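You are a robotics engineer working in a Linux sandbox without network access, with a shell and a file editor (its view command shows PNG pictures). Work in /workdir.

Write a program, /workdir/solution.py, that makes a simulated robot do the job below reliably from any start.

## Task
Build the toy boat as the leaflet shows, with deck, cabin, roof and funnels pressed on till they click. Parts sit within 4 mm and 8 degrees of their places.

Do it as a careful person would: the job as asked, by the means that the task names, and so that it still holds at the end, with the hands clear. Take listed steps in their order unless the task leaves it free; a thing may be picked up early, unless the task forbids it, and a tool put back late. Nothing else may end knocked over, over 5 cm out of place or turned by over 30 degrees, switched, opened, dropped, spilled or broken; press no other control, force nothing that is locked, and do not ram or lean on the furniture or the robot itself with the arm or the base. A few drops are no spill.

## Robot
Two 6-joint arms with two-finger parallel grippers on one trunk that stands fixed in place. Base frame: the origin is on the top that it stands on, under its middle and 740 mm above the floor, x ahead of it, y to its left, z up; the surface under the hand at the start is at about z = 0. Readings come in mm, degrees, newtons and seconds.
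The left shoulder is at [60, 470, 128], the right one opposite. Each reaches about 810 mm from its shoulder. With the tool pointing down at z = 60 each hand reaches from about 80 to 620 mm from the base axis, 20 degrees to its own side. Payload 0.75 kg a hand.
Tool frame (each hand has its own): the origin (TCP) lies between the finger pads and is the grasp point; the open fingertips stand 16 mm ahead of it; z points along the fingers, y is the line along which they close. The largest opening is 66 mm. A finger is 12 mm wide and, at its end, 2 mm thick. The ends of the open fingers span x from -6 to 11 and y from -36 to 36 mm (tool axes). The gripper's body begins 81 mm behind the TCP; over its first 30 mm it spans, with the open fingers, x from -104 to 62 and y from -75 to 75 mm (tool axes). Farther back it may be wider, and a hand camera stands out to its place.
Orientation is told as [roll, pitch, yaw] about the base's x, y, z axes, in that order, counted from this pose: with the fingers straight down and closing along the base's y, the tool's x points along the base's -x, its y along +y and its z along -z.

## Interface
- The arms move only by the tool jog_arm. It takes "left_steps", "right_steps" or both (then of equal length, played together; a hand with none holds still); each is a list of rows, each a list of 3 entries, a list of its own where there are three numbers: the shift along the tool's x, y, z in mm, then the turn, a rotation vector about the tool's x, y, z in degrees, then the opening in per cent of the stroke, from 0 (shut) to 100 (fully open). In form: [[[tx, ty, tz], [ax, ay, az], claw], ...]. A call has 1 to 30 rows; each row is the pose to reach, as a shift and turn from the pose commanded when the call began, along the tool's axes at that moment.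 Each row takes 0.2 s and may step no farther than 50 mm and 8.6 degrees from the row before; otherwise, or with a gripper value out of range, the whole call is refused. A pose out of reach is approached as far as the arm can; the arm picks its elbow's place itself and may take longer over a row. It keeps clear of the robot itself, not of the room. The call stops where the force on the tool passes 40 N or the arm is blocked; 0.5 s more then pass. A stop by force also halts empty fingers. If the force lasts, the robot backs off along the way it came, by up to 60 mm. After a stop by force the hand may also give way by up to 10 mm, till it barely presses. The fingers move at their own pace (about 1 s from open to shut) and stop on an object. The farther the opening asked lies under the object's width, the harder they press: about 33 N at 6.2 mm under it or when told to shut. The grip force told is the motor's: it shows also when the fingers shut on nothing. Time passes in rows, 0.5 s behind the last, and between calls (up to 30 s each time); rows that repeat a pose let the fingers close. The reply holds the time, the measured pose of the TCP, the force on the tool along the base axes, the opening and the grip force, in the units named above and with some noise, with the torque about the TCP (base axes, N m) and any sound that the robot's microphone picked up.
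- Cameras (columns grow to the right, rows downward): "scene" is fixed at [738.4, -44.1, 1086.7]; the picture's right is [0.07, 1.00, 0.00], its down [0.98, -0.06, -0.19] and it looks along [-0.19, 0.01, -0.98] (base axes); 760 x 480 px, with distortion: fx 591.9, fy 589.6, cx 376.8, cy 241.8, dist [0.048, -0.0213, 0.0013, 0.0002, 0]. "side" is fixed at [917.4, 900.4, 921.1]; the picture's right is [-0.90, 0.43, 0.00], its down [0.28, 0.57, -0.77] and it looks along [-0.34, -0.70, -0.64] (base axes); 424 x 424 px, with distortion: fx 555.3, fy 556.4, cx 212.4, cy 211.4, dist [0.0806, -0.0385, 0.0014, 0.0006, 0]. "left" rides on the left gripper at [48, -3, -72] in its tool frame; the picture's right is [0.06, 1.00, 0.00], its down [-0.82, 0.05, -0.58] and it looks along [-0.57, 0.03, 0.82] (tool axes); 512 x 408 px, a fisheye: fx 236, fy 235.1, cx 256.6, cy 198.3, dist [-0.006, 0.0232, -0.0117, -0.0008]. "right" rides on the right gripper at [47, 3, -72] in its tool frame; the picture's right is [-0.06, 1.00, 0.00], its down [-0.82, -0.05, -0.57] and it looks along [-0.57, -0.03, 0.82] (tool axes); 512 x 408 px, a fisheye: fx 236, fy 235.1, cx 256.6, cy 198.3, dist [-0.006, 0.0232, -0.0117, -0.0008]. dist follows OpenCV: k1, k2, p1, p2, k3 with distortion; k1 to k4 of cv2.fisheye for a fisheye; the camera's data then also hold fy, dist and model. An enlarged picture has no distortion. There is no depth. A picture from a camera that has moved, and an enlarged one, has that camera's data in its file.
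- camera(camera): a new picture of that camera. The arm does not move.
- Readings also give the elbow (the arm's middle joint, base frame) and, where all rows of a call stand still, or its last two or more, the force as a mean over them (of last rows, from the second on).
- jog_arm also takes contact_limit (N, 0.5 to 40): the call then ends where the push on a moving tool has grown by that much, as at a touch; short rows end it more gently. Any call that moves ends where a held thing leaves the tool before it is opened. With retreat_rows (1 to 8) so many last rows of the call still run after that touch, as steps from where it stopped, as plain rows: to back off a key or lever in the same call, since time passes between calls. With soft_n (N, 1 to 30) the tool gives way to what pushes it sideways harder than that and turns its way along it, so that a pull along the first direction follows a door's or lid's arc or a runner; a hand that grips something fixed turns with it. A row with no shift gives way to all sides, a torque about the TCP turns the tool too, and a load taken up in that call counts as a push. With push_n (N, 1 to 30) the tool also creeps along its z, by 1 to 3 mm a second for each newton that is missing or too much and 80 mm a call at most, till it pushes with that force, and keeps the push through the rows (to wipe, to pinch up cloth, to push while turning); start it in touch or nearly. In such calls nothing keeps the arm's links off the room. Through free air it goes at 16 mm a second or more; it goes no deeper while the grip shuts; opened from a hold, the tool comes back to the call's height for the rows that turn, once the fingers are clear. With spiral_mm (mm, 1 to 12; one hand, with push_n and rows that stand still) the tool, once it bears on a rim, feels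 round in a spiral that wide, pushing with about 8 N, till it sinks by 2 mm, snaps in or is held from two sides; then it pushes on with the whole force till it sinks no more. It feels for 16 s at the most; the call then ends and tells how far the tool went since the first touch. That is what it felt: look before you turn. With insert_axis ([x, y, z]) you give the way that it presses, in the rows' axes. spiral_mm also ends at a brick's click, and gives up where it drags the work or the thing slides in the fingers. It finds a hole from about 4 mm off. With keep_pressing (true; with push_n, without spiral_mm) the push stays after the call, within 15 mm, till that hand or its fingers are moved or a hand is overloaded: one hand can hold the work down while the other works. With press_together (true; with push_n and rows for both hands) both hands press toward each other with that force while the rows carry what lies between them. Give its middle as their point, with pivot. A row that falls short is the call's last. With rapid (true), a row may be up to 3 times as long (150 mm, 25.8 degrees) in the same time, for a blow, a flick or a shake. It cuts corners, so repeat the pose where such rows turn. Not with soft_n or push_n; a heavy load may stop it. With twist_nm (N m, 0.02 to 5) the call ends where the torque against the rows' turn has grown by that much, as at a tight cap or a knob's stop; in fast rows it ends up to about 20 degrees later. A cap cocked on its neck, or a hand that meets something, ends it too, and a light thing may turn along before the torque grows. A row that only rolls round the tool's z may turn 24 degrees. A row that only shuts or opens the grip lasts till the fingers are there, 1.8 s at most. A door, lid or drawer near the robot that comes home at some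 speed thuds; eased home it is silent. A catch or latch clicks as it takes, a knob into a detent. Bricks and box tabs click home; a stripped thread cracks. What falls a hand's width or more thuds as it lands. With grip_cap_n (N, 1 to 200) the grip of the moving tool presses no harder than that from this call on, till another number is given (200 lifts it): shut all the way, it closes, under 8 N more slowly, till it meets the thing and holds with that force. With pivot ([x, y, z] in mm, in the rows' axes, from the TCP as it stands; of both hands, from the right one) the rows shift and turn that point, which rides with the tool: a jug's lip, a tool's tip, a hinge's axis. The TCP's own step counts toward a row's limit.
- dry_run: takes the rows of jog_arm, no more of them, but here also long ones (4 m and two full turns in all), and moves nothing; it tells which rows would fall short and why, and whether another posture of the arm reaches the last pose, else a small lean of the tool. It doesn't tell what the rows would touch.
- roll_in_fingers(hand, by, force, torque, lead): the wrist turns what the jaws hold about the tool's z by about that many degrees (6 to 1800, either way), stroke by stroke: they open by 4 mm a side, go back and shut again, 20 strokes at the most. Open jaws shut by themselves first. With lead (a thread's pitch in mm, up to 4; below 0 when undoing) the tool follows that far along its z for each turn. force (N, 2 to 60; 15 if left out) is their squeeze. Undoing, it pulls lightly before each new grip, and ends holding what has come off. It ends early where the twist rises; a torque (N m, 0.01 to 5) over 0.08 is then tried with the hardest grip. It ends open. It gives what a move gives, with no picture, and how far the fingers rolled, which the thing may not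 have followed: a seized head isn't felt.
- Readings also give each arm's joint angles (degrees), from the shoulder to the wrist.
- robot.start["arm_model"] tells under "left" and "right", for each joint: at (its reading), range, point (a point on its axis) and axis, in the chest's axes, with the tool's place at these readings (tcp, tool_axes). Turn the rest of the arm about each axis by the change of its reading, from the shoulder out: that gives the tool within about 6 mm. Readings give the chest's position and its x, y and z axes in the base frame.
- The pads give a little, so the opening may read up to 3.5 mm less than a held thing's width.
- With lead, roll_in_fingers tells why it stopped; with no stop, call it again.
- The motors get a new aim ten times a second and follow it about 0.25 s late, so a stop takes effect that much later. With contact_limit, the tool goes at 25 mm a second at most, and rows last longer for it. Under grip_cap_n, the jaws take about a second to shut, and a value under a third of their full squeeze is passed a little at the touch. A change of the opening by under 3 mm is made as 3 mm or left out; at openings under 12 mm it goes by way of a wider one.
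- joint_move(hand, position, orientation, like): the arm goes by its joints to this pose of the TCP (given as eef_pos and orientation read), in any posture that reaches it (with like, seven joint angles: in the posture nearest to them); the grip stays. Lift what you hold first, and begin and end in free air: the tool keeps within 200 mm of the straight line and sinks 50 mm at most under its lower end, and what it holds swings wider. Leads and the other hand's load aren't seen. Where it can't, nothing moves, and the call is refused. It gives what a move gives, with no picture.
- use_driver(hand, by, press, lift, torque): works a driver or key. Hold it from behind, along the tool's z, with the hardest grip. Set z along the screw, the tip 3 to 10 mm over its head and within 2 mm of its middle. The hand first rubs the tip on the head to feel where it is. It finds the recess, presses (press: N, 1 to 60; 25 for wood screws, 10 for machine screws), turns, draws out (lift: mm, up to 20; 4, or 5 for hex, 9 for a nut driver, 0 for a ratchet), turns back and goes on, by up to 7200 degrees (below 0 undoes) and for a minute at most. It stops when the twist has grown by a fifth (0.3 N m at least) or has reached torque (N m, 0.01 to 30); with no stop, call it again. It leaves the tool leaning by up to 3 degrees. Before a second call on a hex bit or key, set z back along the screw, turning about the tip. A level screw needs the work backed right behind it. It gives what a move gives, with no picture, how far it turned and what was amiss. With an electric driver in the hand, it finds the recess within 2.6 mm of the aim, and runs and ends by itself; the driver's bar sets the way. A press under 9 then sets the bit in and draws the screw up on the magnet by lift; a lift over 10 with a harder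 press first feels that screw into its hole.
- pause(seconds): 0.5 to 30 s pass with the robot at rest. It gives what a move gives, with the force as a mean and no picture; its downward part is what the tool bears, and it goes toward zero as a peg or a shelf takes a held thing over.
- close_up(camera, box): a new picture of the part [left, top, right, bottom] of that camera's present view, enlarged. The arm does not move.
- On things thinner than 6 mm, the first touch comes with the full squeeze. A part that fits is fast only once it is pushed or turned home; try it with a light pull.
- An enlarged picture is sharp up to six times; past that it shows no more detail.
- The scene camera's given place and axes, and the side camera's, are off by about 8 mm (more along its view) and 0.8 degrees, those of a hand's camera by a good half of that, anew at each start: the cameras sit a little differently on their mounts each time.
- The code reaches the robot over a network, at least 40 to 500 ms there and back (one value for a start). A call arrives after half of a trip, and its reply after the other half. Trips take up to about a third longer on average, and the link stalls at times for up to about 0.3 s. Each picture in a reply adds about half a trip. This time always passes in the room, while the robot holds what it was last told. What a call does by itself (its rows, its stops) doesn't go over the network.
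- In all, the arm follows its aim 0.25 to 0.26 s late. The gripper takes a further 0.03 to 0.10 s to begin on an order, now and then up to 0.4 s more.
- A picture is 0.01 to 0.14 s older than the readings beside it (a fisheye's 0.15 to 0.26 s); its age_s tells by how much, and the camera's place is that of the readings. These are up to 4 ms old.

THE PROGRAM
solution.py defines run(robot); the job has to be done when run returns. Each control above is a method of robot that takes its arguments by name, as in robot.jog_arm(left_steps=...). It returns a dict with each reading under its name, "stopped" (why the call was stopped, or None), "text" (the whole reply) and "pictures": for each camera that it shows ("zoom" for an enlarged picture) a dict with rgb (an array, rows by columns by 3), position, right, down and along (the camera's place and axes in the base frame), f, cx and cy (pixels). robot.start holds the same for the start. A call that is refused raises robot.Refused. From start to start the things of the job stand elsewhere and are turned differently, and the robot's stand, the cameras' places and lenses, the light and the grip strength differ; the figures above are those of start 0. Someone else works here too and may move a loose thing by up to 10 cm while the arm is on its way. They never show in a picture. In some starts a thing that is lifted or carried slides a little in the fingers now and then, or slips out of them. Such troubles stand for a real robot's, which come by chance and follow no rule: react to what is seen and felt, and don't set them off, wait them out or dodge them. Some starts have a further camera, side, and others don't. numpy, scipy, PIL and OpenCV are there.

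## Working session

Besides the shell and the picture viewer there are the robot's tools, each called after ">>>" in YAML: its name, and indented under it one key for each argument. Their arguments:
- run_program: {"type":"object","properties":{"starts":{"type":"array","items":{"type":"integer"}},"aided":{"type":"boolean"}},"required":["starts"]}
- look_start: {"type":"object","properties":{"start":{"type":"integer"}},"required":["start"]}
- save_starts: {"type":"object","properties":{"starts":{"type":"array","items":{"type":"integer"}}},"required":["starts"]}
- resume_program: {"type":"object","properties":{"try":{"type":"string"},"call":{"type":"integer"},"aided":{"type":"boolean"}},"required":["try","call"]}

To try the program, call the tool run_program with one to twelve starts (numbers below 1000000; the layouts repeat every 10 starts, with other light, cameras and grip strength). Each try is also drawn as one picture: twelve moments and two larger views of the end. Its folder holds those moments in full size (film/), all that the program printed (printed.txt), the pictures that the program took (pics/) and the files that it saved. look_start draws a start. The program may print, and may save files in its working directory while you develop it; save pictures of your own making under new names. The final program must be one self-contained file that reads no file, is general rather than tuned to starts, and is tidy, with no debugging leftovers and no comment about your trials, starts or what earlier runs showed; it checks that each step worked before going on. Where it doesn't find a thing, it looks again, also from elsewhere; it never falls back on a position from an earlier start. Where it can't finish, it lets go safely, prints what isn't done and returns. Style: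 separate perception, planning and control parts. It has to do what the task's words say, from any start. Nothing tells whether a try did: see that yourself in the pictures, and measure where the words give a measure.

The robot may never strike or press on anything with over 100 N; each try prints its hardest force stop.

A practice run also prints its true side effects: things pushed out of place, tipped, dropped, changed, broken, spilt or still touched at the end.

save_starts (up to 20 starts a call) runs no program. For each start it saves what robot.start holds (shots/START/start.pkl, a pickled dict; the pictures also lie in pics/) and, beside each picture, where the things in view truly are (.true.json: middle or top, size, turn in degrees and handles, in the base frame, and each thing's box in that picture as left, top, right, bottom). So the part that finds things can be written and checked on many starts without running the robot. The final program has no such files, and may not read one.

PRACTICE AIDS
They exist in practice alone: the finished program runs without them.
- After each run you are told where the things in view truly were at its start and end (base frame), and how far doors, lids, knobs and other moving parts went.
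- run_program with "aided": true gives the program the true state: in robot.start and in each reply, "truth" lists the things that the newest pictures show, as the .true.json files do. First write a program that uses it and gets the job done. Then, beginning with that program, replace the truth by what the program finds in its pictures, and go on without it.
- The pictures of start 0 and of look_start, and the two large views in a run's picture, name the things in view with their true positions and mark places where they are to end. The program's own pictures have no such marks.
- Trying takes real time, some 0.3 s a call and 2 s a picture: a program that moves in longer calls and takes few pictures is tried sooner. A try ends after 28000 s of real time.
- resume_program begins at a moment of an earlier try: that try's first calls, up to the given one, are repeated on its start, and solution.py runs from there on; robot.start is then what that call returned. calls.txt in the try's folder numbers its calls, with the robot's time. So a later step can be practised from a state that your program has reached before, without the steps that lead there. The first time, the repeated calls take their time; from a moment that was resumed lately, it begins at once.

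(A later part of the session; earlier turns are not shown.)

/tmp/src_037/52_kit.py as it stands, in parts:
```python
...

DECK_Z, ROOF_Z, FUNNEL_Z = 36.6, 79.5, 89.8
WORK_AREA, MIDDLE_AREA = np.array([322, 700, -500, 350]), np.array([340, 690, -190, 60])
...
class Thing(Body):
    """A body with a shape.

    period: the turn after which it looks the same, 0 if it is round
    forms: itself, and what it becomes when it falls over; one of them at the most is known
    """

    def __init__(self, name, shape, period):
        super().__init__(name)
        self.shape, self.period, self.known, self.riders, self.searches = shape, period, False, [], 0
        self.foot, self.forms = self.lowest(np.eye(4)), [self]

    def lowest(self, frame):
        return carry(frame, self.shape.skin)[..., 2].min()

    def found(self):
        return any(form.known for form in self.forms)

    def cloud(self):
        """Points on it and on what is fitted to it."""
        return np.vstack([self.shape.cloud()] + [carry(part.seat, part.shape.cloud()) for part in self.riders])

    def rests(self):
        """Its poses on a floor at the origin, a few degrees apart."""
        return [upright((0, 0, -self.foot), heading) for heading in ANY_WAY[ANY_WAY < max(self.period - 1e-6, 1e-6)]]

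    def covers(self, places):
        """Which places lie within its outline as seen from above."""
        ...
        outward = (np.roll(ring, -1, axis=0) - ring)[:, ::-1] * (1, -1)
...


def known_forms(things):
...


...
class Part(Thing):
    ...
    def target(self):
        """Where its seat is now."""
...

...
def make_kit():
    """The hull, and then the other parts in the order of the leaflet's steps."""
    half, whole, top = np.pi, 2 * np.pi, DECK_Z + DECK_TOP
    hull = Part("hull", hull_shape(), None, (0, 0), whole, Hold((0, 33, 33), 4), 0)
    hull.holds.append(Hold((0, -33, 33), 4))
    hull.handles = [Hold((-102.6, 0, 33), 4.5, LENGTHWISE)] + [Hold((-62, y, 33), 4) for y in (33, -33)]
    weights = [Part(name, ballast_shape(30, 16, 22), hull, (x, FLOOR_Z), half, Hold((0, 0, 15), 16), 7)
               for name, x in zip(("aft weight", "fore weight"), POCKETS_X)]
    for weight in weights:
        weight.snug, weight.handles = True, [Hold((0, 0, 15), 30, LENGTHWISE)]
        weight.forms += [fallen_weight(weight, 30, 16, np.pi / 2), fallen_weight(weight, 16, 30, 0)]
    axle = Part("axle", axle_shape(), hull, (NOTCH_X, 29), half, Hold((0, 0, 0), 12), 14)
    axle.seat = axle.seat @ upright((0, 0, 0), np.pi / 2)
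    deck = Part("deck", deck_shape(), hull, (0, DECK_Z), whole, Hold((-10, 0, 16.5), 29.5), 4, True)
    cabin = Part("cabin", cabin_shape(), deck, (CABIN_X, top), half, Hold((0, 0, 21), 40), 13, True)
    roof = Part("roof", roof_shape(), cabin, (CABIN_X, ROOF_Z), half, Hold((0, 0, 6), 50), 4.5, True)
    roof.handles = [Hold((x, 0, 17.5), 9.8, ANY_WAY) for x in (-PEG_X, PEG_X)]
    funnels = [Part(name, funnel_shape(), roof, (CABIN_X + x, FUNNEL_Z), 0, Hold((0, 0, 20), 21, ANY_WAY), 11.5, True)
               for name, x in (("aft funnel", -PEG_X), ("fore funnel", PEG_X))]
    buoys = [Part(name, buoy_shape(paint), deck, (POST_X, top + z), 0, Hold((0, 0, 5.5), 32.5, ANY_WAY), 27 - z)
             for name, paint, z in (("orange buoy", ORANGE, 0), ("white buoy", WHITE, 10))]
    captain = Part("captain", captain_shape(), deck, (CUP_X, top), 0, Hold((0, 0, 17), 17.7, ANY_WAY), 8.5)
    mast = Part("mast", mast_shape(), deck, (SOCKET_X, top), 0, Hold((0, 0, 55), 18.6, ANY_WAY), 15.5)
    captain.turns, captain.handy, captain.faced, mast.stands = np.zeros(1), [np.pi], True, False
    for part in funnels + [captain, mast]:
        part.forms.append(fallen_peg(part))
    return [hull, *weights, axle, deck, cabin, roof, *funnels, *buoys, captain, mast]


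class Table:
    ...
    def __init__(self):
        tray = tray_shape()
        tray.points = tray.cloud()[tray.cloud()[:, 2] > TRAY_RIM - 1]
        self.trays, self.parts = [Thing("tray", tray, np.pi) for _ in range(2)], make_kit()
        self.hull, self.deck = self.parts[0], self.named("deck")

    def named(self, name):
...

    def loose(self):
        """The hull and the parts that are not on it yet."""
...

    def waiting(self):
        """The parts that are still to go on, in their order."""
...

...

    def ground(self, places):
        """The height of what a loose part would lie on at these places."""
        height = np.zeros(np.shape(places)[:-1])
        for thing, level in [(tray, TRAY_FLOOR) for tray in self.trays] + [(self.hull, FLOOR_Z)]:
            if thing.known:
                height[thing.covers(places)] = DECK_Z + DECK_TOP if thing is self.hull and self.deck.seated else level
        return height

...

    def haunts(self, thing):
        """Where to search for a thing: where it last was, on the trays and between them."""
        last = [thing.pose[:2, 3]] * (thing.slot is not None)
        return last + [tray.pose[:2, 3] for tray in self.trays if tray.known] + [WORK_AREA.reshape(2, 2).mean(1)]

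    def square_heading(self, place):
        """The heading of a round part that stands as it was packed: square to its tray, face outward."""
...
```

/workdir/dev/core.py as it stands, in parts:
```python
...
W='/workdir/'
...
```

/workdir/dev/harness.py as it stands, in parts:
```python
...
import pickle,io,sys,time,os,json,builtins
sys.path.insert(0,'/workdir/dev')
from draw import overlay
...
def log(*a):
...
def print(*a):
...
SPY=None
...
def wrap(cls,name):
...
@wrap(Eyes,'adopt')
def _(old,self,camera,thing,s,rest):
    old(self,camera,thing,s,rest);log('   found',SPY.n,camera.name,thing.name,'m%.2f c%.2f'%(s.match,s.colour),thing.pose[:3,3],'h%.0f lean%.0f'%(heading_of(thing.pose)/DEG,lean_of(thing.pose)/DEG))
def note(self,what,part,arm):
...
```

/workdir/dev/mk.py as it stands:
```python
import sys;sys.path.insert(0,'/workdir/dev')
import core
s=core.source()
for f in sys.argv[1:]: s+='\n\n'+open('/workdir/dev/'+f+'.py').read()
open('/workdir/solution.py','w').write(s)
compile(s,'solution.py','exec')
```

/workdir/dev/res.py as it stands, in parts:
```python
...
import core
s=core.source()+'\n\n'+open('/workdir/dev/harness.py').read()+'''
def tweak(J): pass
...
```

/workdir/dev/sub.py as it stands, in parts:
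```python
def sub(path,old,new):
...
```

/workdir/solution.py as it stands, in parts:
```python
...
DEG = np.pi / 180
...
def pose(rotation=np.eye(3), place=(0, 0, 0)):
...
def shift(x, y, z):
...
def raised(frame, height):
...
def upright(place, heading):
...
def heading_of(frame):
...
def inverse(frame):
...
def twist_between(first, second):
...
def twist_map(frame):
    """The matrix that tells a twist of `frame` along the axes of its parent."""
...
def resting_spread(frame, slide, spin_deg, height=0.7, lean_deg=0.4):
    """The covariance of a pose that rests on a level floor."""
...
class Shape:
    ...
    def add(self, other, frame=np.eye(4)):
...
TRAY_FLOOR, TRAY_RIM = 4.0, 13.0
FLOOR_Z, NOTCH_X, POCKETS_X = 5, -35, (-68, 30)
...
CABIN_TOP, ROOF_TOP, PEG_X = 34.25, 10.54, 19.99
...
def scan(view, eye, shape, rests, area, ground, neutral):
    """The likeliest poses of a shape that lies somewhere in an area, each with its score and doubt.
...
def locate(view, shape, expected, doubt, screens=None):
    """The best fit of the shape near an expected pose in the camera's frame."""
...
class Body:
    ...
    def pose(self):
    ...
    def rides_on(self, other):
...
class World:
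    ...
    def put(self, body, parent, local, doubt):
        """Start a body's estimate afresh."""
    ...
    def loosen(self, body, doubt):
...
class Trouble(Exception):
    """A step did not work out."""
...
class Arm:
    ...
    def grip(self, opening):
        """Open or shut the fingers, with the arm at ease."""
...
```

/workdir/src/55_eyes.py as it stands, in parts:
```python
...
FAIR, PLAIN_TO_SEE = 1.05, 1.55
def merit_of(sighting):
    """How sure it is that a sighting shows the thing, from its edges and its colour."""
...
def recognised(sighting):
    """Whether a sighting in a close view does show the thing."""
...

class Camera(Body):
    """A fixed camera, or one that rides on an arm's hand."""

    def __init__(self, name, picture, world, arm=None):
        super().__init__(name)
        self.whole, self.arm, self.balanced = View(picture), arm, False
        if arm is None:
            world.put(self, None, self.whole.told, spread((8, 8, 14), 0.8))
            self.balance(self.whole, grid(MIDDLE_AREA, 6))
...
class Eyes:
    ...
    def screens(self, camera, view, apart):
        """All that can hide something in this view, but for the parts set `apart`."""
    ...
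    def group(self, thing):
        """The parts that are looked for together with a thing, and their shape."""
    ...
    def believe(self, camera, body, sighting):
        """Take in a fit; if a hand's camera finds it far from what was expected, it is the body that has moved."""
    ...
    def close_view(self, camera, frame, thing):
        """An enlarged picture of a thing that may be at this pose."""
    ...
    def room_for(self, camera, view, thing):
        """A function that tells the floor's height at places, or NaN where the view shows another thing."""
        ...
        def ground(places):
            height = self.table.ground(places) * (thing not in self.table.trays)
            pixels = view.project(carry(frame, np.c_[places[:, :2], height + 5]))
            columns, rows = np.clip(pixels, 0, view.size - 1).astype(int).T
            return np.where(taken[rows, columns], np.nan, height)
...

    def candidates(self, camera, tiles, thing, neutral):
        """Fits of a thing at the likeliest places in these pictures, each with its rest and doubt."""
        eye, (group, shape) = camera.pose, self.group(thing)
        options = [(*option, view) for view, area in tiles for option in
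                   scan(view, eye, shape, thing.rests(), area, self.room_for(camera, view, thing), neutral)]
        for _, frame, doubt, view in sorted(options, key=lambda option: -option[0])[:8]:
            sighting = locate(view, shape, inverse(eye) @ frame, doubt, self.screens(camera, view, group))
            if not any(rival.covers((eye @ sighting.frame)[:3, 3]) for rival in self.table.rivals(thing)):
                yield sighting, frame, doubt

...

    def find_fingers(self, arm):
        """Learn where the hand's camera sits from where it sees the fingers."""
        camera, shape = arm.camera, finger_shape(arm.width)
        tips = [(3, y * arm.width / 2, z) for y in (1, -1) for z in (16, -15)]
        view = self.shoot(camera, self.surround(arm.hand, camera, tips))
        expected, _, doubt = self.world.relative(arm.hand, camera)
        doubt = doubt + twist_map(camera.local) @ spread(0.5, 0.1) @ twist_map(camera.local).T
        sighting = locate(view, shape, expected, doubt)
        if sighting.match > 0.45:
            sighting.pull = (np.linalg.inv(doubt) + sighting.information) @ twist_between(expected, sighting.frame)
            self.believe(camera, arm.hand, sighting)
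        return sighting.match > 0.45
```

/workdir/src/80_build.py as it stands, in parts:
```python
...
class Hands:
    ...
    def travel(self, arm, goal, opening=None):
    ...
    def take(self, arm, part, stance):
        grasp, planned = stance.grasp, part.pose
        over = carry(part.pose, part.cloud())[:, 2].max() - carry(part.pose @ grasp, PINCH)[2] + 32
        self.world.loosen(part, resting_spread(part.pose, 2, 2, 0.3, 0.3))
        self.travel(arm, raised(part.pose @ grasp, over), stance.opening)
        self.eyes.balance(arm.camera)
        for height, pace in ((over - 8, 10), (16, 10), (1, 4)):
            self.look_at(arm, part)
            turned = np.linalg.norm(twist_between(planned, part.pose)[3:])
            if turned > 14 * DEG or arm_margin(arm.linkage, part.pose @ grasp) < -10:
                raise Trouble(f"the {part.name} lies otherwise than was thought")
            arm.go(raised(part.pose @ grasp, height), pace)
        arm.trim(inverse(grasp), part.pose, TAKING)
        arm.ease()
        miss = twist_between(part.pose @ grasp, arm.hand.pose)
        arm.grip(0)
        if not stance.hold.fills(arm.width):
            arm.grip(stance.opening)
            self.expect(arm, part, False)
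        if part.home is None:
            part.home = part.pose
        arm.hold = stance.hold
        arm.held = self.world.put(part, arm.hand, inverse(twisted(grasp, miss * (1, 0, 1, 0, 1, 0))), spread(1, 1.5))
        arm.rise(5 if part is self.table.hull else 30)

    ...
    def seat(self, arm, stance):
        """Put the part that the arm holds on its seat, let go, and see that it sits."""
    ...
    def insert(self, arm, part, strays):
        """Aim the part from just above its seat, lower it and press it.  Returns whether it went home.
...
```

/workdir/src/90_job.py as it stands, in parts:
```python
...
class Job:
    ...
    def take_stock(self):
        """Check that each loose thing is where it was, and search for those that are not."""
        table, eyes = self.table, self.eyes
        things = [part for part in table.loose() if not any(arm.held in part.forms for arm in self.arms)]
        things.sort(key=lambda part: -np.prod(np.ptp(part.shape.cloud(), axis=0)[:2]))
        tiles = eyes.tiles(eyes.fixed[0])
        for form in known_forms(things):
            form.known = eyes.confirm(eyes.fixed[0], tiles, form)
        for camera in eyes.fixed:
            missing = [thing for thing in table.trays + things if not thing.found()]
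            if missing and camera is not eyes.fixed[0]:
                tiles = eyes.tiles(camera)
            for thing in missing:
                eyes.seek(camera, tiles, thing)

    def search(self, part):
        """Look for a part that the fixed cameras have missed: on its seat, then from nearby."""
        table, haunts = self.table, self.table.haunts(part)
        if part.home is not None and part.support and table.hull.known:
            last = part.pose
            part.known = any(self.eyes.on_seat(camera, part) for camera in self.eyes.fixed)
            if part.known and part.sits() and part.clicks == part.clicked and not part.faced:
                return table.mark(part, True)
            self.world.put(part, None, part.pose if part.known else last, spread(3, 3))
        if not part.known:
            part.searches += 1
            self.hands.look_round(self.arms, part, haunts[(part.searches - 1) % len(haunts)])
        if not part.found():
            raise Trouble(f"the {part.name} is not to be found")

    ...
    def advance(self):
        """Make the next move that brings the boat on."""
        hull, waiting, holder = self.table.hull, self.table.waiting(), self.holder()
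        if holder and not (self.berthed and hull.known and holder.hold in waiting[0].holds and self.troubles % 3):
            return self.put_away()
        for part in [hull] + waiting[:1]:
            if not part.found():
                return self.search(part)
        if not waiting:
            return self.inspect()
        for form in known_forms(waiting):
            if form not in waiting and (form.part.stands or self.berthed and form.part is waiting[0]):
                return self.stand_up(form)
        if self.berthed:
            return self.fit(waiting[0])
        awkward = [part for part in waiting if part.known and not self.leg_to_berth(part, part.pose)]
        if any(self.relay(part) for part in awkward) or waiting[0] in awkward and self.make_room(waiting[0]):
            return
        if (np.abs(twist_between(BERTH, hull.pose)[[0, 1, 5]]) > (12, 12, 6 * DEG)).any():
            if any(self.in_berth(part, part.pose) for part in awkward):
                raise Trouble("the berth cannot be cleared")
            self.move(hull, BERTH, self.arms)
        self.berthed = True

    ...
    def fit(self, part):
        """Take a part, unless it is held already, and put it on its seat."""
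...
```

```bash
cd /workdir && cat dev/sub.py; cat dev/upgrade.py; grep -n "CABIN_TOP\|ROOF_TOP\|FLOOR_Z\|TRAY_FLOOR" solution.py | head -5; cat > /tmp/e1.py <<'E'
import sys;sys.path.insert(0,'/workdir/dev')
from sub import sub
k='src/52_kit.py'
sub(k,"DECK_Z, ROOF_Z, FUNNEL_Z = 36.6, 79.5, 89.8","RIM_Z, DECK_Z, ROOF_Z, FUNNEL_Z = 40.0, 36.6, 79.5, 89.8")
sub(k,'''    forms: itself, and what it becomes when it falls over; one of them at the most is known
    """

    def __init__(self, name, shape, period):
        super().__init__(name)
        self.shape, self.period, self.known, self.riders, self.searches = shape, period, False, [], 0
        self.foot, self.forms = self.lowest(np.eye(4)), [self]
''','''    forms: itself, and what it becomes when it falls over; one of them at the most is known
    level: the height at which it bears loose parts, once it is in its place; 0 if it bears none
    """

    def __init__(self, name, shape, period, level=0.0):
        super().__init__(name)
        self.shape, self.period, self.known, self.riders, self.searches = shape, period, False, [], 0
        self.foot, self.forms, self.level = self.lowest(np.eye(4)), [self], level
        self.footprint = np.prod(np.ptp(shape.cloud(), axis=0)[:2])
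''')
sub(k,'''    def cloud(self):
        """Points on it and''','''    def lost(self):
        """Whether it is missing although it was seen before, or although it was searched for."""
        return not self.found() and (self.slot is not None or self.searches > 0)

    def cloud(self):
        """Points on it and''')
sub(k,'''    captain.turns, captain.handy''','''    hull.level, deck.level, cabin.level, roof.level = FLOOR_Z, top, top + CABIN_TOP, ROOF_Z + ROOF_TOP
    captain.turns, captain.handy''')
sub(k,'Thing("tray", tray, np.pi) for','Thing("tray", tray, np.pi, TRAY_FLOOR) for')
sub(k,'''        self.hull, self.deck = self.parts[0], self.named("deck")
''','''        self.hull = self.parts[0]
''')
s=open(k).read()
a=s.index('    def ground(self');b=s.index('    def haunts')
s=s[:a]+'''    def floors(self):
        """The parts of the boat that a loose part can lie on, from the hull up."""
        return [self.hull] + [part for part in self.hull.riders if part.level]

    def ground(self, places, footprint=0.0):
        """The height of what a loose part would lie on at these places; a big one does not go into the hull."""
        height = np.zeros(np.shape(places)[:-1])
        for floor in known_forms(self.trays) + self.floors() * self.hull.known:
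            height[floor.covers(places)] = RIM_Z if floor is self.hull and footprint > 2000 else floor.level
        return height

    def rivals(self, thing):
        """The known things that leave no room for this one where they are; it may lie on far smaller ones."""
        above = self.parts[self.parts.index(self.floors()[-1]) + 1:]
        rivals = known_forms(self.trays if thing in self.trays else above)
        return [rival for rival in rivals if not rival.rides_on(thing) and 2 * rival.footprint > thing.footprint]

'''+s[b:]
open(k,'w').write(s)

e='src/55_eyes.py'
sub(e,"height = self.table.ground(places) * (thing","height = self.table.ground(places, thing.footprint) * (thing")
s=open(e).read()
a=s.index('    def candidates(self');b=s.index('    def find_fingers')
s=s[:a]+'''    def candidates(self, camera, tiles, thing, guess):
        """Fits of a thing at the likeliest places in these pictures, each with its rest and doubt."""
        eye, (group, shape) = camera.pose, self.group(thing)
        options = [(*option, view) for view, area in tiles for option in
                   scan(view, eye, shape, thing.rests(), area, self.room_for(camera, view, thing), guess.neutral)]
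        for _, frame, doubt, view in sorted(options, key=lambda option: -option[0])[:8]:
            doubt = doubt + guess.unrest(frame, eye)
            sighting = locate(view, shape, inverse(eye) @ frame, doubt, self.screens(camera, view, group))
            if not any(rival.covers((eye @ sighting.frame)[:3, 3]) for rival in self.table.rivals(thing)):
                yield sighting, frame, doubt

    def seek(self, camera, tiles, thing):
        """Look for a thing all over these pictures, by its colour and then by its edges alone.

        A part that has been lost may have fallen over, so the best fit among all its forms counts,
        and it may have come to rest on something else.
        """
        forms, astray = thing.forms if thing.lost() else [thing], thing.lost() and thing in self.table.parts[1:]
        for guess in [BY_COLOUR, BY_EDGES] + [PERCHED] * astray:
            fits = [fit for form in forms for fit in self.recognise(camera, tiles, form, guess, len(forms) == 1)]
            if fits:
                form, sighting, rest = max(fits, key=lambda fit: 2 * fit[1].match + fit[1].colour)
                self.adopt(camera, form, sighting, rest, guess)
                if astray:
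                    self.world.loosen(form, resting_spread(form.pose, 0, 0, 2, 3))
                return

    def recognise(self, camera, tiles, thing, guess, hasty):
        """Sightings of a thing, each with its rest, that a close view bears out; in haste, the first sure one."""
        (group, shape), doubtful, fits = self.group(thing), [], []
        for sighting, frame, doubt in self.candidates(camera, tiles, thing, guess):
            if hasty and merit_of(sighting) > PLAIN_TO_SEE:
                return [(thing, sighting, frame)]
            if sighting.match > 0.5 and sighting.share > 0.5:
                doubtful.append((sighting, frame, doubt))
        for rough, frame, doubt in sorted(doubtful, key=lambda fit: -fit[0].match - guess.neutral * fit[0].colour)[:3]:
            if not (hasty and fits):
                view = self.close_view(camera, camera.pose @ rough.frame, thing)
                sighting = locate(view, shape, rough.frame, doubt, self.screens(camera, view, group))
                fits += [(thing, sighting, frame)] * bool(recognised(sighting))
        return fits

    def adopt(self, camera, thing, sighting, rest, guess):
        """Start a thing's estimate from a sighting of it that lies about as in `rest`."""
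        seen = camera.pose @ sighting.frame
        if not thing.period:
            heading = heading_of(thing.pose) if thing.slot else self.table.square_heading(seen[:3, 3])
            spin = upright((0, 0, 0), heading - heading_of(seen))
            seen, rest, sighting.frame = seen @ spin, rest @ spin, sighting.frame @ spin
            sighting.information = twist_map(spin).T @ sighting.information @ twist_map(spin)
        frame = upright((0, 0, 0), heading_of(seen @ inverse(rest))) @ rest
        frame[:2, 3] = seen[:2, 3]
        self.world.put(thing, None, frame, resting_spread(frame, 40, 20) + guess.unrest(frame, camera.pose))
        sighting.pull = sighting.information @ twist_between(inverse(camera.pose) @ frame, sighting.frame)
        self.believe(camera, thing, sighting)
        thing.known = True

'''+s[b:]
s=s.replace('''class Camera(Body):''','''class Guess:
    """How a thing is sought: the weight of paints that light can mimic, and how far it may be from lying flat."""

    def __init__(self, neutral, height=0.0, lean_deg=0.0):
        self.neutral, self.height, self.lean_deg = neutral, height, lean_deg

    def unrest(self, frame, eye):
        """The doubt that this adds to a level pose that was found by a camera at `eye`."""
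        ray = eye[:3, 3] - frame[:3, 3]
        step = np.r_[self.height * ray / ray[2] @ frame[:3, :3], 0, 0, 0]
        return np.outer(step, step) + resting_spread(frame, 0, 0, 0, self.lean_deg)


BY_COLOUR, BY_EDGES, PERCHED = Guess(1.5), Guess(0.0), Guess(1.5, 15, 15)


class Camera(Body):''',1)
open(e,'w').write(s)

j='src/90_job.py'
sub(j,'''        """Check that each loose thing is where it was, and search for those that are not."""
        table, eyes = self.table, self.eyes
        things = [part for part in table.loose() if not any(arm.held in part.forms for arm in self.arms)]
        things.sort(key=lambda part: -np.prod(np.ptp(part.shape.cloud(), axis=0)[:2]))
        tiles = eyes.tiles(eyes.fixed[0])
        for form in known_forms(things):
''','''        """Check that each loose thing is where it was, and search for those that are not.

        What is lost already is sought first, since it may have fallen on something and hide it.
        """
        table, eyes = self.table, self.eyes
        things = [part for part in table.loose() if not any(arm.held in part.forms for arm in self.arms)]
        things.sort(key=lambda part: -part.footprint)
        tiles, placed = eyes.tiles(eyes.fixed[0]), known_forms(things)
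        for thing in filter(Thing.lost, things):
            eyes.seek(eyes.fixed[0], tiles, thing)
        for form in placed:
''')
sub(j,'''        """Look for a part that the fixed cameras have missed: on its seat, then from nearby."""
        table, haunts = self.table, self.table.haunts(part)
''','''        """Look for a part that the fixed cameras have missed: under another, on its seat, then from nearby."""
        table, haunts = self.table, self.table.haunts(part)
        if part is table.hull and part.slot is not None:
            part.known = any(form.covers(part.pose[:3, 3]) for form in known_forms(table.waiting()))
''')
sub(j,"for part in [hull] + waiting[:1]:","for part in waiting[:1] + [hull]:")
b='src/80_build.py'
sub(b,'''            turned = np.linalg.norm(twist_between(planned, part.pose)[3:])
            if turned > 14 * DEG or arm_margin''','''            turned, risen = np.linalg.norm(twist_between(planned, part.pose)[3:]), part.pose[2, 3] - planned[2, 3]
            if turned > 14 * DEG or abs(risen) > 8 or arm_margin''')
h='dev/harness.py'
sub(h,'''def _(old,self,camera,thing,s,rest):
    old(self,camera,thing,s,rest);log('   found',SPY.n,camera.name,''','''def _(old,self,camera,thing,s,rest,guess):
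    old(self,camera,thing,s,rest,guess);log('   found',SPY.n,camera.name,'PERCHED'*(guess is PERCHED),''')
E
python /tmp/e1.py && grep -n "\.deck\b" src/*.py; cat > dev/x_drop2.py <<'E'
DROPPED=set()
@wrap(Hands,'seat')
def _(old,self,arm,stance):
    part=arm.held;key=int(abs(SPY.start['left_eef_pos'][1])*10);rng=np.random.default_rng(key+SPY.n)
    if part.name in DROPPED or not any(w in part.name for w in DROP): return old(self,arm,stance)
    DROPPED.add(part.name)
    off=rng.uniform(-1,1,2)*(30,18)
    goal=raised(part.target()@inverse(part.seat)@shift(*off,0)@part.seat@upright((0,0,0),rng.uniform(-10,10)*DEG),part.depth+rng.uniform(25,45))@inverse(part.local)
    self.travel(arm,goal)
    log('@@ drop',SPY.n,part.name,'off',off,part.pose[:3,3]);print('drop',part.name,off.round())
    arm.grip(min(arm.width+10,66));arm.grip(0);raise Trouble('dropped')
E
cat > dev/x_early.py <<'E'
DROP=('fore weight','axle','deck')
_make_kit=make_kit
@wrap(Job,'advance')
def _(old,self):
    if self.table.named('deck').seated: self.inspected=True;return
    old(self)
E
python dev/mk.py harness x_drop2 x_early; grep -c "" solution.py
```

```text
def sub(path,old,new):
    path='/workdir/src/'+path
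    s=open(path).read();assert s.count(old)==1,(path,old,s.count(old));open(path,'w').write(s.replace(old,new))
def upgrade(J):
    for c in J.eyes.fixed+[a.camera for a in J.arms]: c.__dict__.setdefault('balanced',False)
    for t in J.table.trays: t.__dict__.setdefault('forms',[t])
    for p,q in zip(J.table.parts,make_kit()):
        if 'forms' not in p.__dict__:
            p.forms=[p]+q.forms[1:]
            for f in p.forms[1:]: f.part=p
        for k in('holds','handles','stands','snug','depth','handy','faced'): setattr(p,k,getattr(q,k))
        for k,v in q.__dict__.items(): p.__dict__.setdefault(k,v)
        for f,g in zip(p.forms[1:],q.forms[1:]):
            for k in('holds','handles','shape','own','lean','handy','foot'): setattr(f,k,getattr(g,k))
    for p in J.table.parts:
        if p.seated: J.table.mark(p,True)
    for a in J.arms: a.hold=a.held and a.held.holds[0]
    for k,v in Table().__dict__.items(): J.table.__dict__.setdefault(k,v)
    return J
364:                             boat_ring(inner, 16.71), boat_ring(floor, FLOOR_Z)], BLUE, levels=(0, 1, 2, 3))
376:                shape.block((min(x0, far), y0, FLOOR_Z), (max(x0, far), y1, 12), 0, BLUE, foot=False)
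414:    shape = Shape().block((-33, -19.95, 0), (33, 19.95, CABIN_TOP), 2.71, WHITE, crease=0.3)
415:    shape.block((-16.64, -9.21, CABIN_TOP), (16.64, 9.21, 39), 2.63, WHITE, foot=False)
424:    shape = Shape().block((-38, -24.94, 0), (38, 24.94, ROOF_TOP), 4.2, RED, crease=0.2)
2482Traceback (most recent call last):
  File "/tmp/e1.py", line 4, in <module>
    sub(k,"DECK_Z, ROOF_Z, FUNNEL_Z = 36.6, 79.5, 89.8","RIM_Z, DECK_Z, ROOF_Z, FUNNEL_Z = 40.0, 36.6, 79.5, 89.8")
    ~~~^^^^^^^^^^^^^^^^^^^^^^^^^^^^^^^^^^^^^^^^^^^^^^^^^^^^^^^^^^^^^^^^^^^^^^^^^^^^^^^^^^^^^^^^^^^^^^^^^^^^^^^^^^^^
  File "/workdir/dev/sub.py", line 3, in sub
    s=open(path).read();assert s.count(old)==1,(path,old,s.count(old));open(path,'w').write(s.replace(old,new))
      ~~~~^^^^^^
FileNotFoundError: [Errno 2] No such file or directory: '/workdir/src/src/52_kit.py'
```

```bash
cd /workdir && sed -i "s#^from sub import sub#def sub(path,old,new):\n    s=open(path).read();assert s.count(old)==1,(path,old,s.count(old));open(path,'w').write(s.replace(old,new))#" /tmp/e1.py && python /tmp/e1.py && grep -n "\.deck\b" src/*.py; python dev/mk.py harness x_drop2 x_early; grep -c "" solution.py
```

```text
2515
```

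>>> run_program:
  starts: [72,70,73,75]
  aided: true

```text
start 72: the program ran to its end; ended at 642 s after 292 calls; force stops 0; side effects: none; picture: runs/039_start72/film.png
truly, at the start (base frame, mm): boat hull middle [480.0, -78.0, 20.0], turned 77.0 degrees; ballast weight middle [605.0, -308.0, 15.0], turned 175.0 degrees; ballast weight middle [609.0, -258.0, 15.0], turned 175.0 degrees; paddle wheel axle middle [488.0, -268.0, 31.0], turned 175.0 degrees; boat mast middle [418.0, 259.0, 51.0], turned 88.0 degrees; toy captain middle [473.0, 257.0, 25.0], turned 88.0 degrees; orange lifebuoy middle [536.0, 248.0, 9.0], turned 88.0 degrees; white lifebuoy middle [600.0, 246.0, 9.0], turned 88.0 degrees; boat deck middle [508.0, -377.0, 22.0], turned 175.0 degrees; boat cabin middle [590.0, 139.0, 24.0], turned 88.0 degrees; cabin roof middle [510.0, 141.0, 15.0], turned 88.0 degrees; boat funnel middle [414.0, 119.0, 22.0], turned 88.0 degrees; boat funnel middle [416.0, 177.0, 22.0], turned 88.0 degrees; boat leaflet middle [193.0, 76.0, 133.0], turned 99.0 degrees; small red t-shirt middle [204.0, -254.0, 11.0], its own corners (two of the hem, then the upper outer ends) [[95.0, -281.0, 12.0], [95.0, -207.0, 8.0], [174.0, -188.0, 9.0], [176.0, -319.0, 11.0]], the middle of its top edge [92.0, -259.0, 8.0], 27% lying open; deck parts tray middle [518.0, -326.0, 7.0], turned 85.0 degrees
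truly, at the end (base frame, mm): boat hull middle [401.0, -30.0, 20.0], turned 127.0 degrees; ballast weight middle [409.0, -65.0, 19.0], turned 145.0 degrees; ballast weight middle [443.0, -85.0, 16.0], turned 127.0 degrees; paddle wheel axle middle [488.0, -268.0, 31.0], turned 175.0 degrees; boat mast middle [418.0, 259.0, 51.0], turned 88.0 degrees; toy captain middle [473.0, 257.0, 25.0], turned 88.0 degrees; orange lifebuoy middle [352.0, -257.0, 5.0], turned 59.0 degrees; white lifebuoy middle [365.0, -161.0, 5.0], turned 9.0 degrees; boat deck middle [508.0, -377.0, 22.0], turned 175.0 degrees; boat cabin middle [590.0, 139.0, 24.0], turned 88.0 degrees; cabin roof middle [510.0, 141.0, 15.0], turned 88.0 degrees; boat funnel middle [414.0, 119.0, 22.0], turned 88.0 degrees; boat funnel middle [416.0, 177.0, 22.0], turned 88.0 degrees; deck parts tray middle [518.0, -326.0, 7.0], turned 85.0 degrees; small red t-shirt middle [204.0, -254.0, 11.0], its own corners (two of the hem, then the upper outer ends) [[95.0, -281.0, 12.0], [95.0, -207.0, 8.0], [174.0, -188.0, 9.0], [176.0, -319.0, 11.0]], the middle of its top edge [92.0, -259.0, 8.0], 27% lying open; cabin parts tray middle [506.0, 186.0, 9.0], turned 88.0 degrees
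132 Trouble: the right arm was stopped in row 8 (right hand): the held thing left the tool
142 Trouble: the hull is not where it was
232 drop fore weight [-25.   6.]
234 Trouble: the fore weight has slipped
249 Trouble: no arm can take the fore weight to the boat where it stands
255 Trouble: no arm can take the fore weight to the boat where it stands
261 Trouble: no arm can take the fore weight to the boat where it stands
267 Trouble: no arm can take the fore weight to the boat where it stands
273 Trouble: no arm can take the fore weight to the boat where it stands
279 Trouble: no arm can take the fore weight to the boat where it stands
285 Trouble: no arm can take the fore weight to the boat where it stands
291 Trouble: no arm can take the fore weight to the boat where it stands
291 Not on the boat: fore weight, axle, deck, cabin, roof, aft funnel, fore funnel, orange buoy, white buoy, capta
292 t 515.6 real 784 cpu 143

start 70: the program ran to its end; ended at 677 s after 410 calls; force stops 0; side effects: none; picture: runs/039_start70/film.png
truly, at the start (base frame, mm): boat hull middle [494.0, -88.0, 20.0], turned 85.0 degrees; ballast weight middle [594.0, -323.0, 15.0], turned 175.0 degrees; ballast weight middle [598.0, -274.0, 15.0], turned 175.0 degrees; paddle wheel axle middle [477.0, -285.0, 31.0], turned 175.0 degrees; boat mast middle [412.0, 262.0, 51.0], turned 97.0 degrees; toy captain middle [467.0, 268.0, 25.0], turned 97.0 degrees; orange lifebuoy middle [530.0, 268.0, 9.0], turned 97.0 degrees; white lifebuoy middle [594.0, 275.0, 9.0], turned 97.0 degrees; boat deck middle [498.0, -394.0, 22.0], turned 175.0 degrees; boat cabin middle [599.0, 168.0, 24.0], turned 97.0 degrees; cabin roof middle [520.0, 159.0, 15.0], turned 97.0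 degrees; boat funnel middle [429.0, 123.0, 22.0], turned 97.0 degrees; boat funnel middle [422.0, 180.0, 22.0], turned 97.0 degrees; boat leaflet middle [196.0, 156.0, 133.0], turned 87.0 degrees; cabin parts tray middle [510.0, 203.0, 9.0], turned 97.0 degrees; small red t-shirt middle [204.0, -254.0, 11.0], its own corners (two of the hem, then the upper outer ends) [[95.0, -281.0, 12.0], [95.0, -207.0, 8.0], [174.0, -188.0, 9.0], [176.0, -319.0, 11.0]], the middle of its top edge [92.0, -259.0, 8.0], 27% lying open
truly, at the end (base frame, mm): boat hull middle [398.0, -31.0, 20.0], turned 127.0 degrees; ballast weight middle [380.0, -8.0, 16.0], turned -53.0 degrees; ballast weight middle [439.0, -86.0, 16.0], turned 127.0 degrees; paddle wheel axle middle [419.0, -58.0, 29.0], turned -143.0 degrees; boat mast middle [412.0, 262.0, 51.0], turned 97.0 degrees; toy captain middle [467.0, 268.0, 25.0], turned 97.0 degrees; orange lifebuoy middle [389.0, -169.0, 5.0], turned 50.0 degrees; white lifebuoy middle [351.0, -258.0, 5.0], turned 52.0 degrees; boat deck middle [398.0, -31.0, 54.0], turned 127.0 degrees; boat cabin middle [599.0, 168.0, 24.0], turned 97.0 degrees; cabin roof middle [515.0, 206.0, 15.0], turned 98.0 degrees; boat funnel middle [474.0, 148.0, 22.0], turned 110.0 degrees; boat funnel middle [422.0, 180.0, 22.0], turned 97.0 degrees; deck parts tray middle [507.0, -342.0, 7.0], turned 85.0 degrees; small red t-shirt middle [204.0, -254.0, 11.0], its own corners (two of the hem, then the upper outer ends) [[95.0, -281.0, 12.0], [95.0, -207.0, 8.0], [174.0, -188.0, 9.0], [176.0, -319.0, 11.0]], the middle of its top edge [92.0, -259.0, 8.0], 27% lying open; cabin parts tray middle [510.0, 203.0, 9.0], turned 97.0 degrees
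224 drop fore weight [5. 8.]
226 Trouble: the fore weight has slipped
244 Trouble: the fore weight lies otherwise than was thought
295 drop axle [-17.   5.]
297 Trouble: the axle has slipped
310 Trouble: the axle lies otherwise than was thought
361 drop deck [18. 10.]
363 Trouble: the deck has slipped
372 Trouble: the deck lies otherwise than was thought
409 Not on the boat: cabin, roof, aft funnel, fore funnel, orange buoy, white buoy, captain, mast
410 t 675.5 real 883 cpu 108

start 73: the program ran to its end; ended at 545 s after 284 calls; force stops 0; side effects: none; picture: runs/039_start73/film.png
truly, at the start (base frame, mm): boat hull middle [481.0, -47.0, 20.0], turned 89.0 degrees; ballast weight middle [611.0, -302.0, 15.0], turned 174.0 degrees; ballast weight middle [617.0, -252.0, 15.0], turned 174.0 degrees; paddle wheel axle middle [495.0, -260.0, 31.0], turned 174.0 degrees; boat mast middle [429.0, 258.0, 51.0], turned 92.0 degrees; toy captain middle [484.0, 261.0, 25.0], turned 92.0 degrees; orange lifebuoy middle [547.0, 255.0, 9.0], turned 92.0 degrees; white lifebuoy middle [611.0, 258.0, 9.0], turned 92.0 degrees; boat deck middle [513.0, -369.0, 22.0], turned 174.0 degrees; boat cabin middle [609.0, 151.0, 24.0], turned 92.0 degrees; cabin roof middle [529.0, 147.0, 15.0], turned 92.0 degrees; boat funnel middle [435.0, 118.0, 22.0], turned 92.0 degrees; boat funnel middle [432.0, 176.0, 22.0], turned 92.0 degrees; boat leaflet middle [198.0, 119.0, 133.0], turned 89.0 degrees; small red t-shirt middle [204.0, -254.0, 11.0], its own corners (two of the hem, then the upper outer ends) [[95.0, -281.0, 12.0], [95.0, -207.0, 8.0], [174.0, -188.0, 9.0], [176.0, -319.0, 11.0]], the middle of its top edge [92.0, -259.0, 8.0], 27% lying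 open; deck parts tray middle [524.0, -318.0, 7.0], turned 84.0 degrees
truly, at the end (base frame, mm): boat hull middle [405.0, -32.0, 20.0], turned 123.0 degrees; ballast weight middle [396.0, 13.0, 22.0], turned -46.0 degrees; ballast weight middle [442.0, -88.0, 16.0], turned 123.0 degrees; paddle wheel axle middle [495.0, -260.0, 31.0], turned 174.0 degrees; boat mast middle [429.0, 258.0, 51.0], turned 92.0 degrees; toy captain middle [484.0, 261.0, 25.0], turned 92.0 degrees; orange lifebuoy middle [355.0, -259.0, 5.0], turned 79.0 degrees; white lifebuoy middle [386.0, -160.0, 5.0], turned 32.0 degrees; boat deck middle [513.0, -369.0, 22.0], turned 174.0 degrees; boat cabin middle [609.0, 151.0, 24.0], turned 92.0 degrees; cabin roof middle [529.0, 147.0, 15.0], turned 92.0 degrees; boat funnel middle [435.0, 118.0, 22.0], turned 92.0 degrees; boat funnel middle [432.0, 176.0, 22.0], turned 92.0 degrees; deck parts tray middle [524.0, -318.0, 7.0], turned 84.0 degrees; small red t-shirt middle [204.0, -254.0, 11.0], its own corners (two of the hem, then the upper outer ends) [[95.0, -281.0, 12.0], [95.0, -207.0, 8.0], [174.0, -188.0, 9.0], [176.0, -319.0, 11.0]], the middle of its top edge [92.0, -259.0, 8.0], 27% lying open; cabin parts tray middle [522.0, 192.0, 9.0], turned 92.0 degrees
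216 drop fore weight [ 18. -17.]
218 Trouble: the fore weight has slipped
250 Trouble: no arm can stand the fore weight up
254 Trouble: no arm can stand the fore weight up
258 Trouble: no arm can stand the fore weight up
271 Trouble: no arm can stand the fore weight up
274 Trouble: no arm can stand the fore weight up
277 Trouble: no arm can stand the fore weight up
280 Trouble: no arm can stand the fore weight up
283 Trouble: no arm can stand the fore weight up
283 Not on the boat: fore weight, axle, deck, cabin, roof, aft funnel, fore funnel, orange buoy, white buoy, capta
284 t 356.6 real 818 cpu 231

start 75: the program ran to its end; ended at 752 s after 453 calls; force stops 0; side effects: none; picture: runs/039_start75/film.png
truly, at the start (base frame, mm): boat hull middle [445.0, -101.0, 20.0], turned 111.0 degrees; ballast weight middle [598.0, -337.0, 15.0], turned 174.0 degrees; ballast weight middle [603.0, -288.0, 15.0], turned 174.0 degrees; paddle wheel axle middle [482.0, -296.0, 31.0], turned 174.0 degrees; boat mast middle [414.0, 257.0, 51.0], turned 91.0 degrees; toy captain middle [469.0, 258.0, 25.0], turned 91.0 degrees; orange lifebuoy middle [532.0, 252.0, 9.0], turned 91.0 degrees; white lifebuoy middle [596.0, 253.0, 9.0], turned 91.0 degrees; boat deck middle [500.0, -405.0, 22.0], turned 174.0 degrees; boat cabin middle [591.0, 146.0, 24.0], turned 91.0 degrees; cabin roof middle [511.0, 144.0, 15.0], turned 91.0 degrees; boat funnel middle [416.0, 117.0, 22.0], turned 91.0 degrees; boat funnel middle [415.0, 175.0, 22.0], turned 91.0 degrees; boat leaflet middle [188.0, 75.0, 133.0], turned 92.0 degrees; cabin parts tray middle [505.0, 189.0, 9.0], turned 91.0 degrees; small red t-shirt middle [204.0, -254.0, 11.0], its own corners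 (two of the hem, then the upper outer ends) [[95.0, -281.0, 12.0], [95.0, -207.0, 8.0], [174.0, -188.0, 9.0], [176.0, -319.0, 11.0]], the middle of its top edge [92.0, -259.0, 8.0], 27% lying open
truly, at the end (base frame, mm): boat hull middle [392.0, -31.0, 20.0], turned 126.0 degrees; ballast weight middle [375.0, -6.0, 16.0], turned -54.0 degrees; ballast weight middle [433.0, -85.0, 16.0], turned -54.0 degrees; paddle wheel axle middle [412.0, -61.0, 29.0], turned -144.0 degrees; boat mast middle [414.0, 257.0, 51.0], turned 91.0 degrees; toy captain middle [469.0, 258.0, 25.0], turned 91.0 degrees; orange lifebuoy middle [346.0, -259.0, 5.0], turned -60.0 degrees; white lifebuoy middle [380.0, -181.0, 5.0], turned -45.0 degrees; boat deck middle [393.0, -31.0, 54.0], turned 126.0 degrees; boat cabin middle [591.0, 146.0, 24.0], turned 91.0 degrees; cabin roof middle [511.0, 144.0, 15.0], turned 91.0 degrees; boat funnel middle [416.0, 117.0, 22.0], turned 91.0 degrees; boat funnel middle [415.0, 175.0, 22.0], turned 91.0 degrees; deck parts tray middle [511.0, -354.0, 7.0], turned 84.0 degrees; small red t-shirt middle [204.0, -254.0, 11.0], its own corners (two of the hem, then the upper outer ends) [[95.0, -281.0, 12.0], [95.0, -207.0, 8.0], [174.0, -188.0, 9.0], [176.0, -319.0, 11.0]], the middle of its top edge [92.0, -259.0, 8.0], 27% lying open; cabin parts tray middle [505.0, 189.0, 9.0], turned 91.0 degrees
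235 drop fore weight [-27.  -5.]
237 Trouble: the fore weight has slipped
267 Trouble: no arm can take the fore weight to the boat where it stands
281 Trouble: the fore weight lies otherwise than was thought
354 drop axle [24.  8.]
356 Trouble: the axle has slipped
409 drop deck [26.  7.]
411 Trouble: the deck has slipped
452 Not on the boat: cabin, roof, aft funnel, fore funnel, orange buoy, white buoy, captain, mast
453 t 750.0 real 1022 cpu 140
```

```bash
cd /workdir && for r in 72 73; do awk '/@@ drop/{p=1} p' runs/039_start$r/log.txt | grep -v "see .* scene" | cut -c1-170 | head -40; echo; done; tail -1 runs/039_start72/truth.jsonl | python -c "
import sys,json
print([t for t in json.loads(sys.stdin.read())[3] if 'weight' in t['name'] or 'hull' in t['name']])"; tail -1 runs/039_start73/truth.jsonl | python -c "
import sys,json
print([t for t in json.loads(sys.stdin.read())[3] if 'weight' in t['name'] or 'hull' in t['name']])"; grep -c . runs/039_start72/calls.txt; sed -n 236,250p runs/039_start72/calls.txt | tr '\n' ';'; sed -n 220,250p runs/039_start73/calls.txt | tr '\n' ';'
```

```text
@@ drop 232 fore weight off [-24.8   6.4] [389.8 -28.3  48.4]
## 232 drop fore weight [-25.   6.]
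## 234 Trouble: the fore weight has slipped
   found 248 scene  fore weight m0.73 c0.75 [408.2 -67.1   5.1] h141 lean0
== checkpoint call 249 t 515.6 real 554 cpu 66
## 249 Trouble: no arm can take the fore weight to the boat where it stands
== checkpoint call 252 t 515.6 real 559 cpu 68
== checkpoint call 255 t 515.6 real 577 cpu 76
## 255 Trouble: no arm can take the fore weight to the boat where it stands
== checkpoint call 258 t 515.6 real 584 cpu 77
== checkpoint call 261 t 515.6 real 606 cpu 86
## 261 Trouble: no arm can take the fore weight to the boat where it stands
== checkpoint call 264 t 515.6 real 613 cpu 87
== checkpoint call 267 t 515.6 real 637 cpu 96
## 267 Trouble: no arm can take the fore weight to the boat where it stands
== checkpoint call 270 t 515.6 real 646 cpu 98
== checkpoint call 273 t 515.6 real 679 cpu 108
## 273 Trouble: no arm can take the fore weight to the boat where it stands
== checkpoint call 276 t 515.6 real 687 cpu 110
== checkpoint call 279 t 515.6 real 712 cpu 119
## 279 Trouble: no arm can take the fore weight to the boat where it stands
== checkpoint call 282 t 515.6 real 722 cpu 121
== checkpoint call 285 t 515.6 real 748 cpu 131
## 285 Trouble: no arm can take the fore weight to the boat where it stands
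== checkpoint call 288 t 515.6 real 756 cpu 132
== checkpoint call 291 t 515.6 real 782 cpu 142
## 291 Trouble: no arm can take the fore weight to the boat where it stands
## 291 Not on the boat: fore weight, axle, deck, cabin, roof, aft funnel, fore funnel, orange buoy, white buoy, captain, mast
## 292 t 515.6 real 784 cpu 143

@@ drop 216 fore weight off [ 17.9 -16.6] [389.7  16.1  52.9]
## 216 drop fore weight [ 18. -17.]
## 218 Trouble: the fore weight has slipped
   found 241 scene  fallen fore weight m0.81 c0.23 [393.7  15.7  13. ] h44 lean0
   found 250 scene PERCHED white buoy m0.73 c0.21 [ 371.5 -168.6  -41.6] h33 lean8
== checkpoint call 250 t 356.6 real 476 cpu 76
## 250 Trouble: no arm can stand the fore weight up
== checkpoint call 254 t 356.6 real 489 cpu 82
## 254 Trouble: no arm can stand the fore weight up
== checkpoint call 258 t 356.6 real 511 cpu 93
## 258 Trouble: no arm can stand the fore weight up
   found 271 scene  fallen fore weight m0.68 c0.30 [446.8 -94.1  20. ] h123 lean0
== checkpoint call 271 t 356.6 real 560 cpu 115
## 271 Trouble: no arm can stand the fore weight up
== checkpoint call 274 t 356.6 real 600 cpu 136
## 274 Trouble: no arm can stand the fore weight up
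== checkpoint call 277 t 356.6 real 646 cpu 157
## 277 Trouble: no arm can stand the fore weight up
== checkpoint call 280 t 356.6 real 708 cpu 182
## 280 Trouble: no arm can stand the fore weight up
== checkpoint call 283 t 356.6 real 764 cpu 207
## 283 Trouble: no arm can stand the fore weight up
## 283 Not on the boat: fore weight, axle, deck, cabin, roof, aft funnel, fore funnel, orange buoy, white buoy, captain, mast
## 284 t 356.6 real 818 cpu 231

[{'name': 'boat hull', 'centre': [401.0, -30.0, 20.0], 'yaw': 127.0, 'tilt': 0, 'foot_top_z': [0.0, 40.0]}, {'name': 'ballast weight', 'centre': [409.0, -65.0, 19.0], 'yaw': 145.0, 'tilt': 166, 'foot_top_z': [5.0, 34.0]}, {'name': 'ballast weight', 'centre': [443.0, -85.0, 16.0], 'yaw': 127.0, 'tilt': 0, 'foot_top_z': [5.0, 27.0]}]
[{'name': 'boat hull', 'centre': [405.0, -32.0, 20.0], 'yaw': 123.0, 'tilt': 0, 'foot_top_z': [0.0, 40.0]}, {'name': 'ballast weight', 'centre': [396.0, 13.0, 22.0], 'yaw': -46.0, 'tilt': 14, 'foot_top_z': [9.0, 35.0]}, {'name': 'ballast weight', 'centre': [442.0, -88.0, 16.0], 'yaw': 123.0, 'tilt': 0, 'foot_top_z': [5.0, 27.0]}]
292
236 512.1 s jog_arm;237 515.6 s jog_arm;238 516.1 s close_up;239 516.8 s close_up;240 520.6 s close_up;241 521.4 s close_up;242 522.2 s close_up;243 525.5 s close_up;244 526.3 s close_up;245 527.1 s close_up;246 531.4 s close_up;247 532.3 s close_up;248 533.1 s close_up;249 534.6 s close_up;250 535.7 s close_up;220 353.2 s jog_arm;221 356.6 s jog_arm;222 356.7 s close_up;223 356.8 s close_up;224 360.1 s close_up;225 360.3 s close_up;226 360.6 s close_up;227 363.6 s close_up;228 363.8 s close_up;229 364.1 s close_up;230 367.9 s close_up;231 368.3 s close_up;232 368.6 s close_up;233 371.7 s close_up;234 372.0 s close_up;235 372.2 s close_up;236 374.9 s close_up;237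 375.2 s close_up;238 375.5 s close_up;239 379.2 s close_up;240 379.5 s close_up;241 379.8 s close_up;242 380.8 s close_up;243 382.2 s close_up;244 382.5 s close_up;245 382.8 s close_up;246 383.8 s close_up;247 384.1 s close_up;248 384.4 s close_up;249 385.5 s close_up;250 385.8 s close_up;
```

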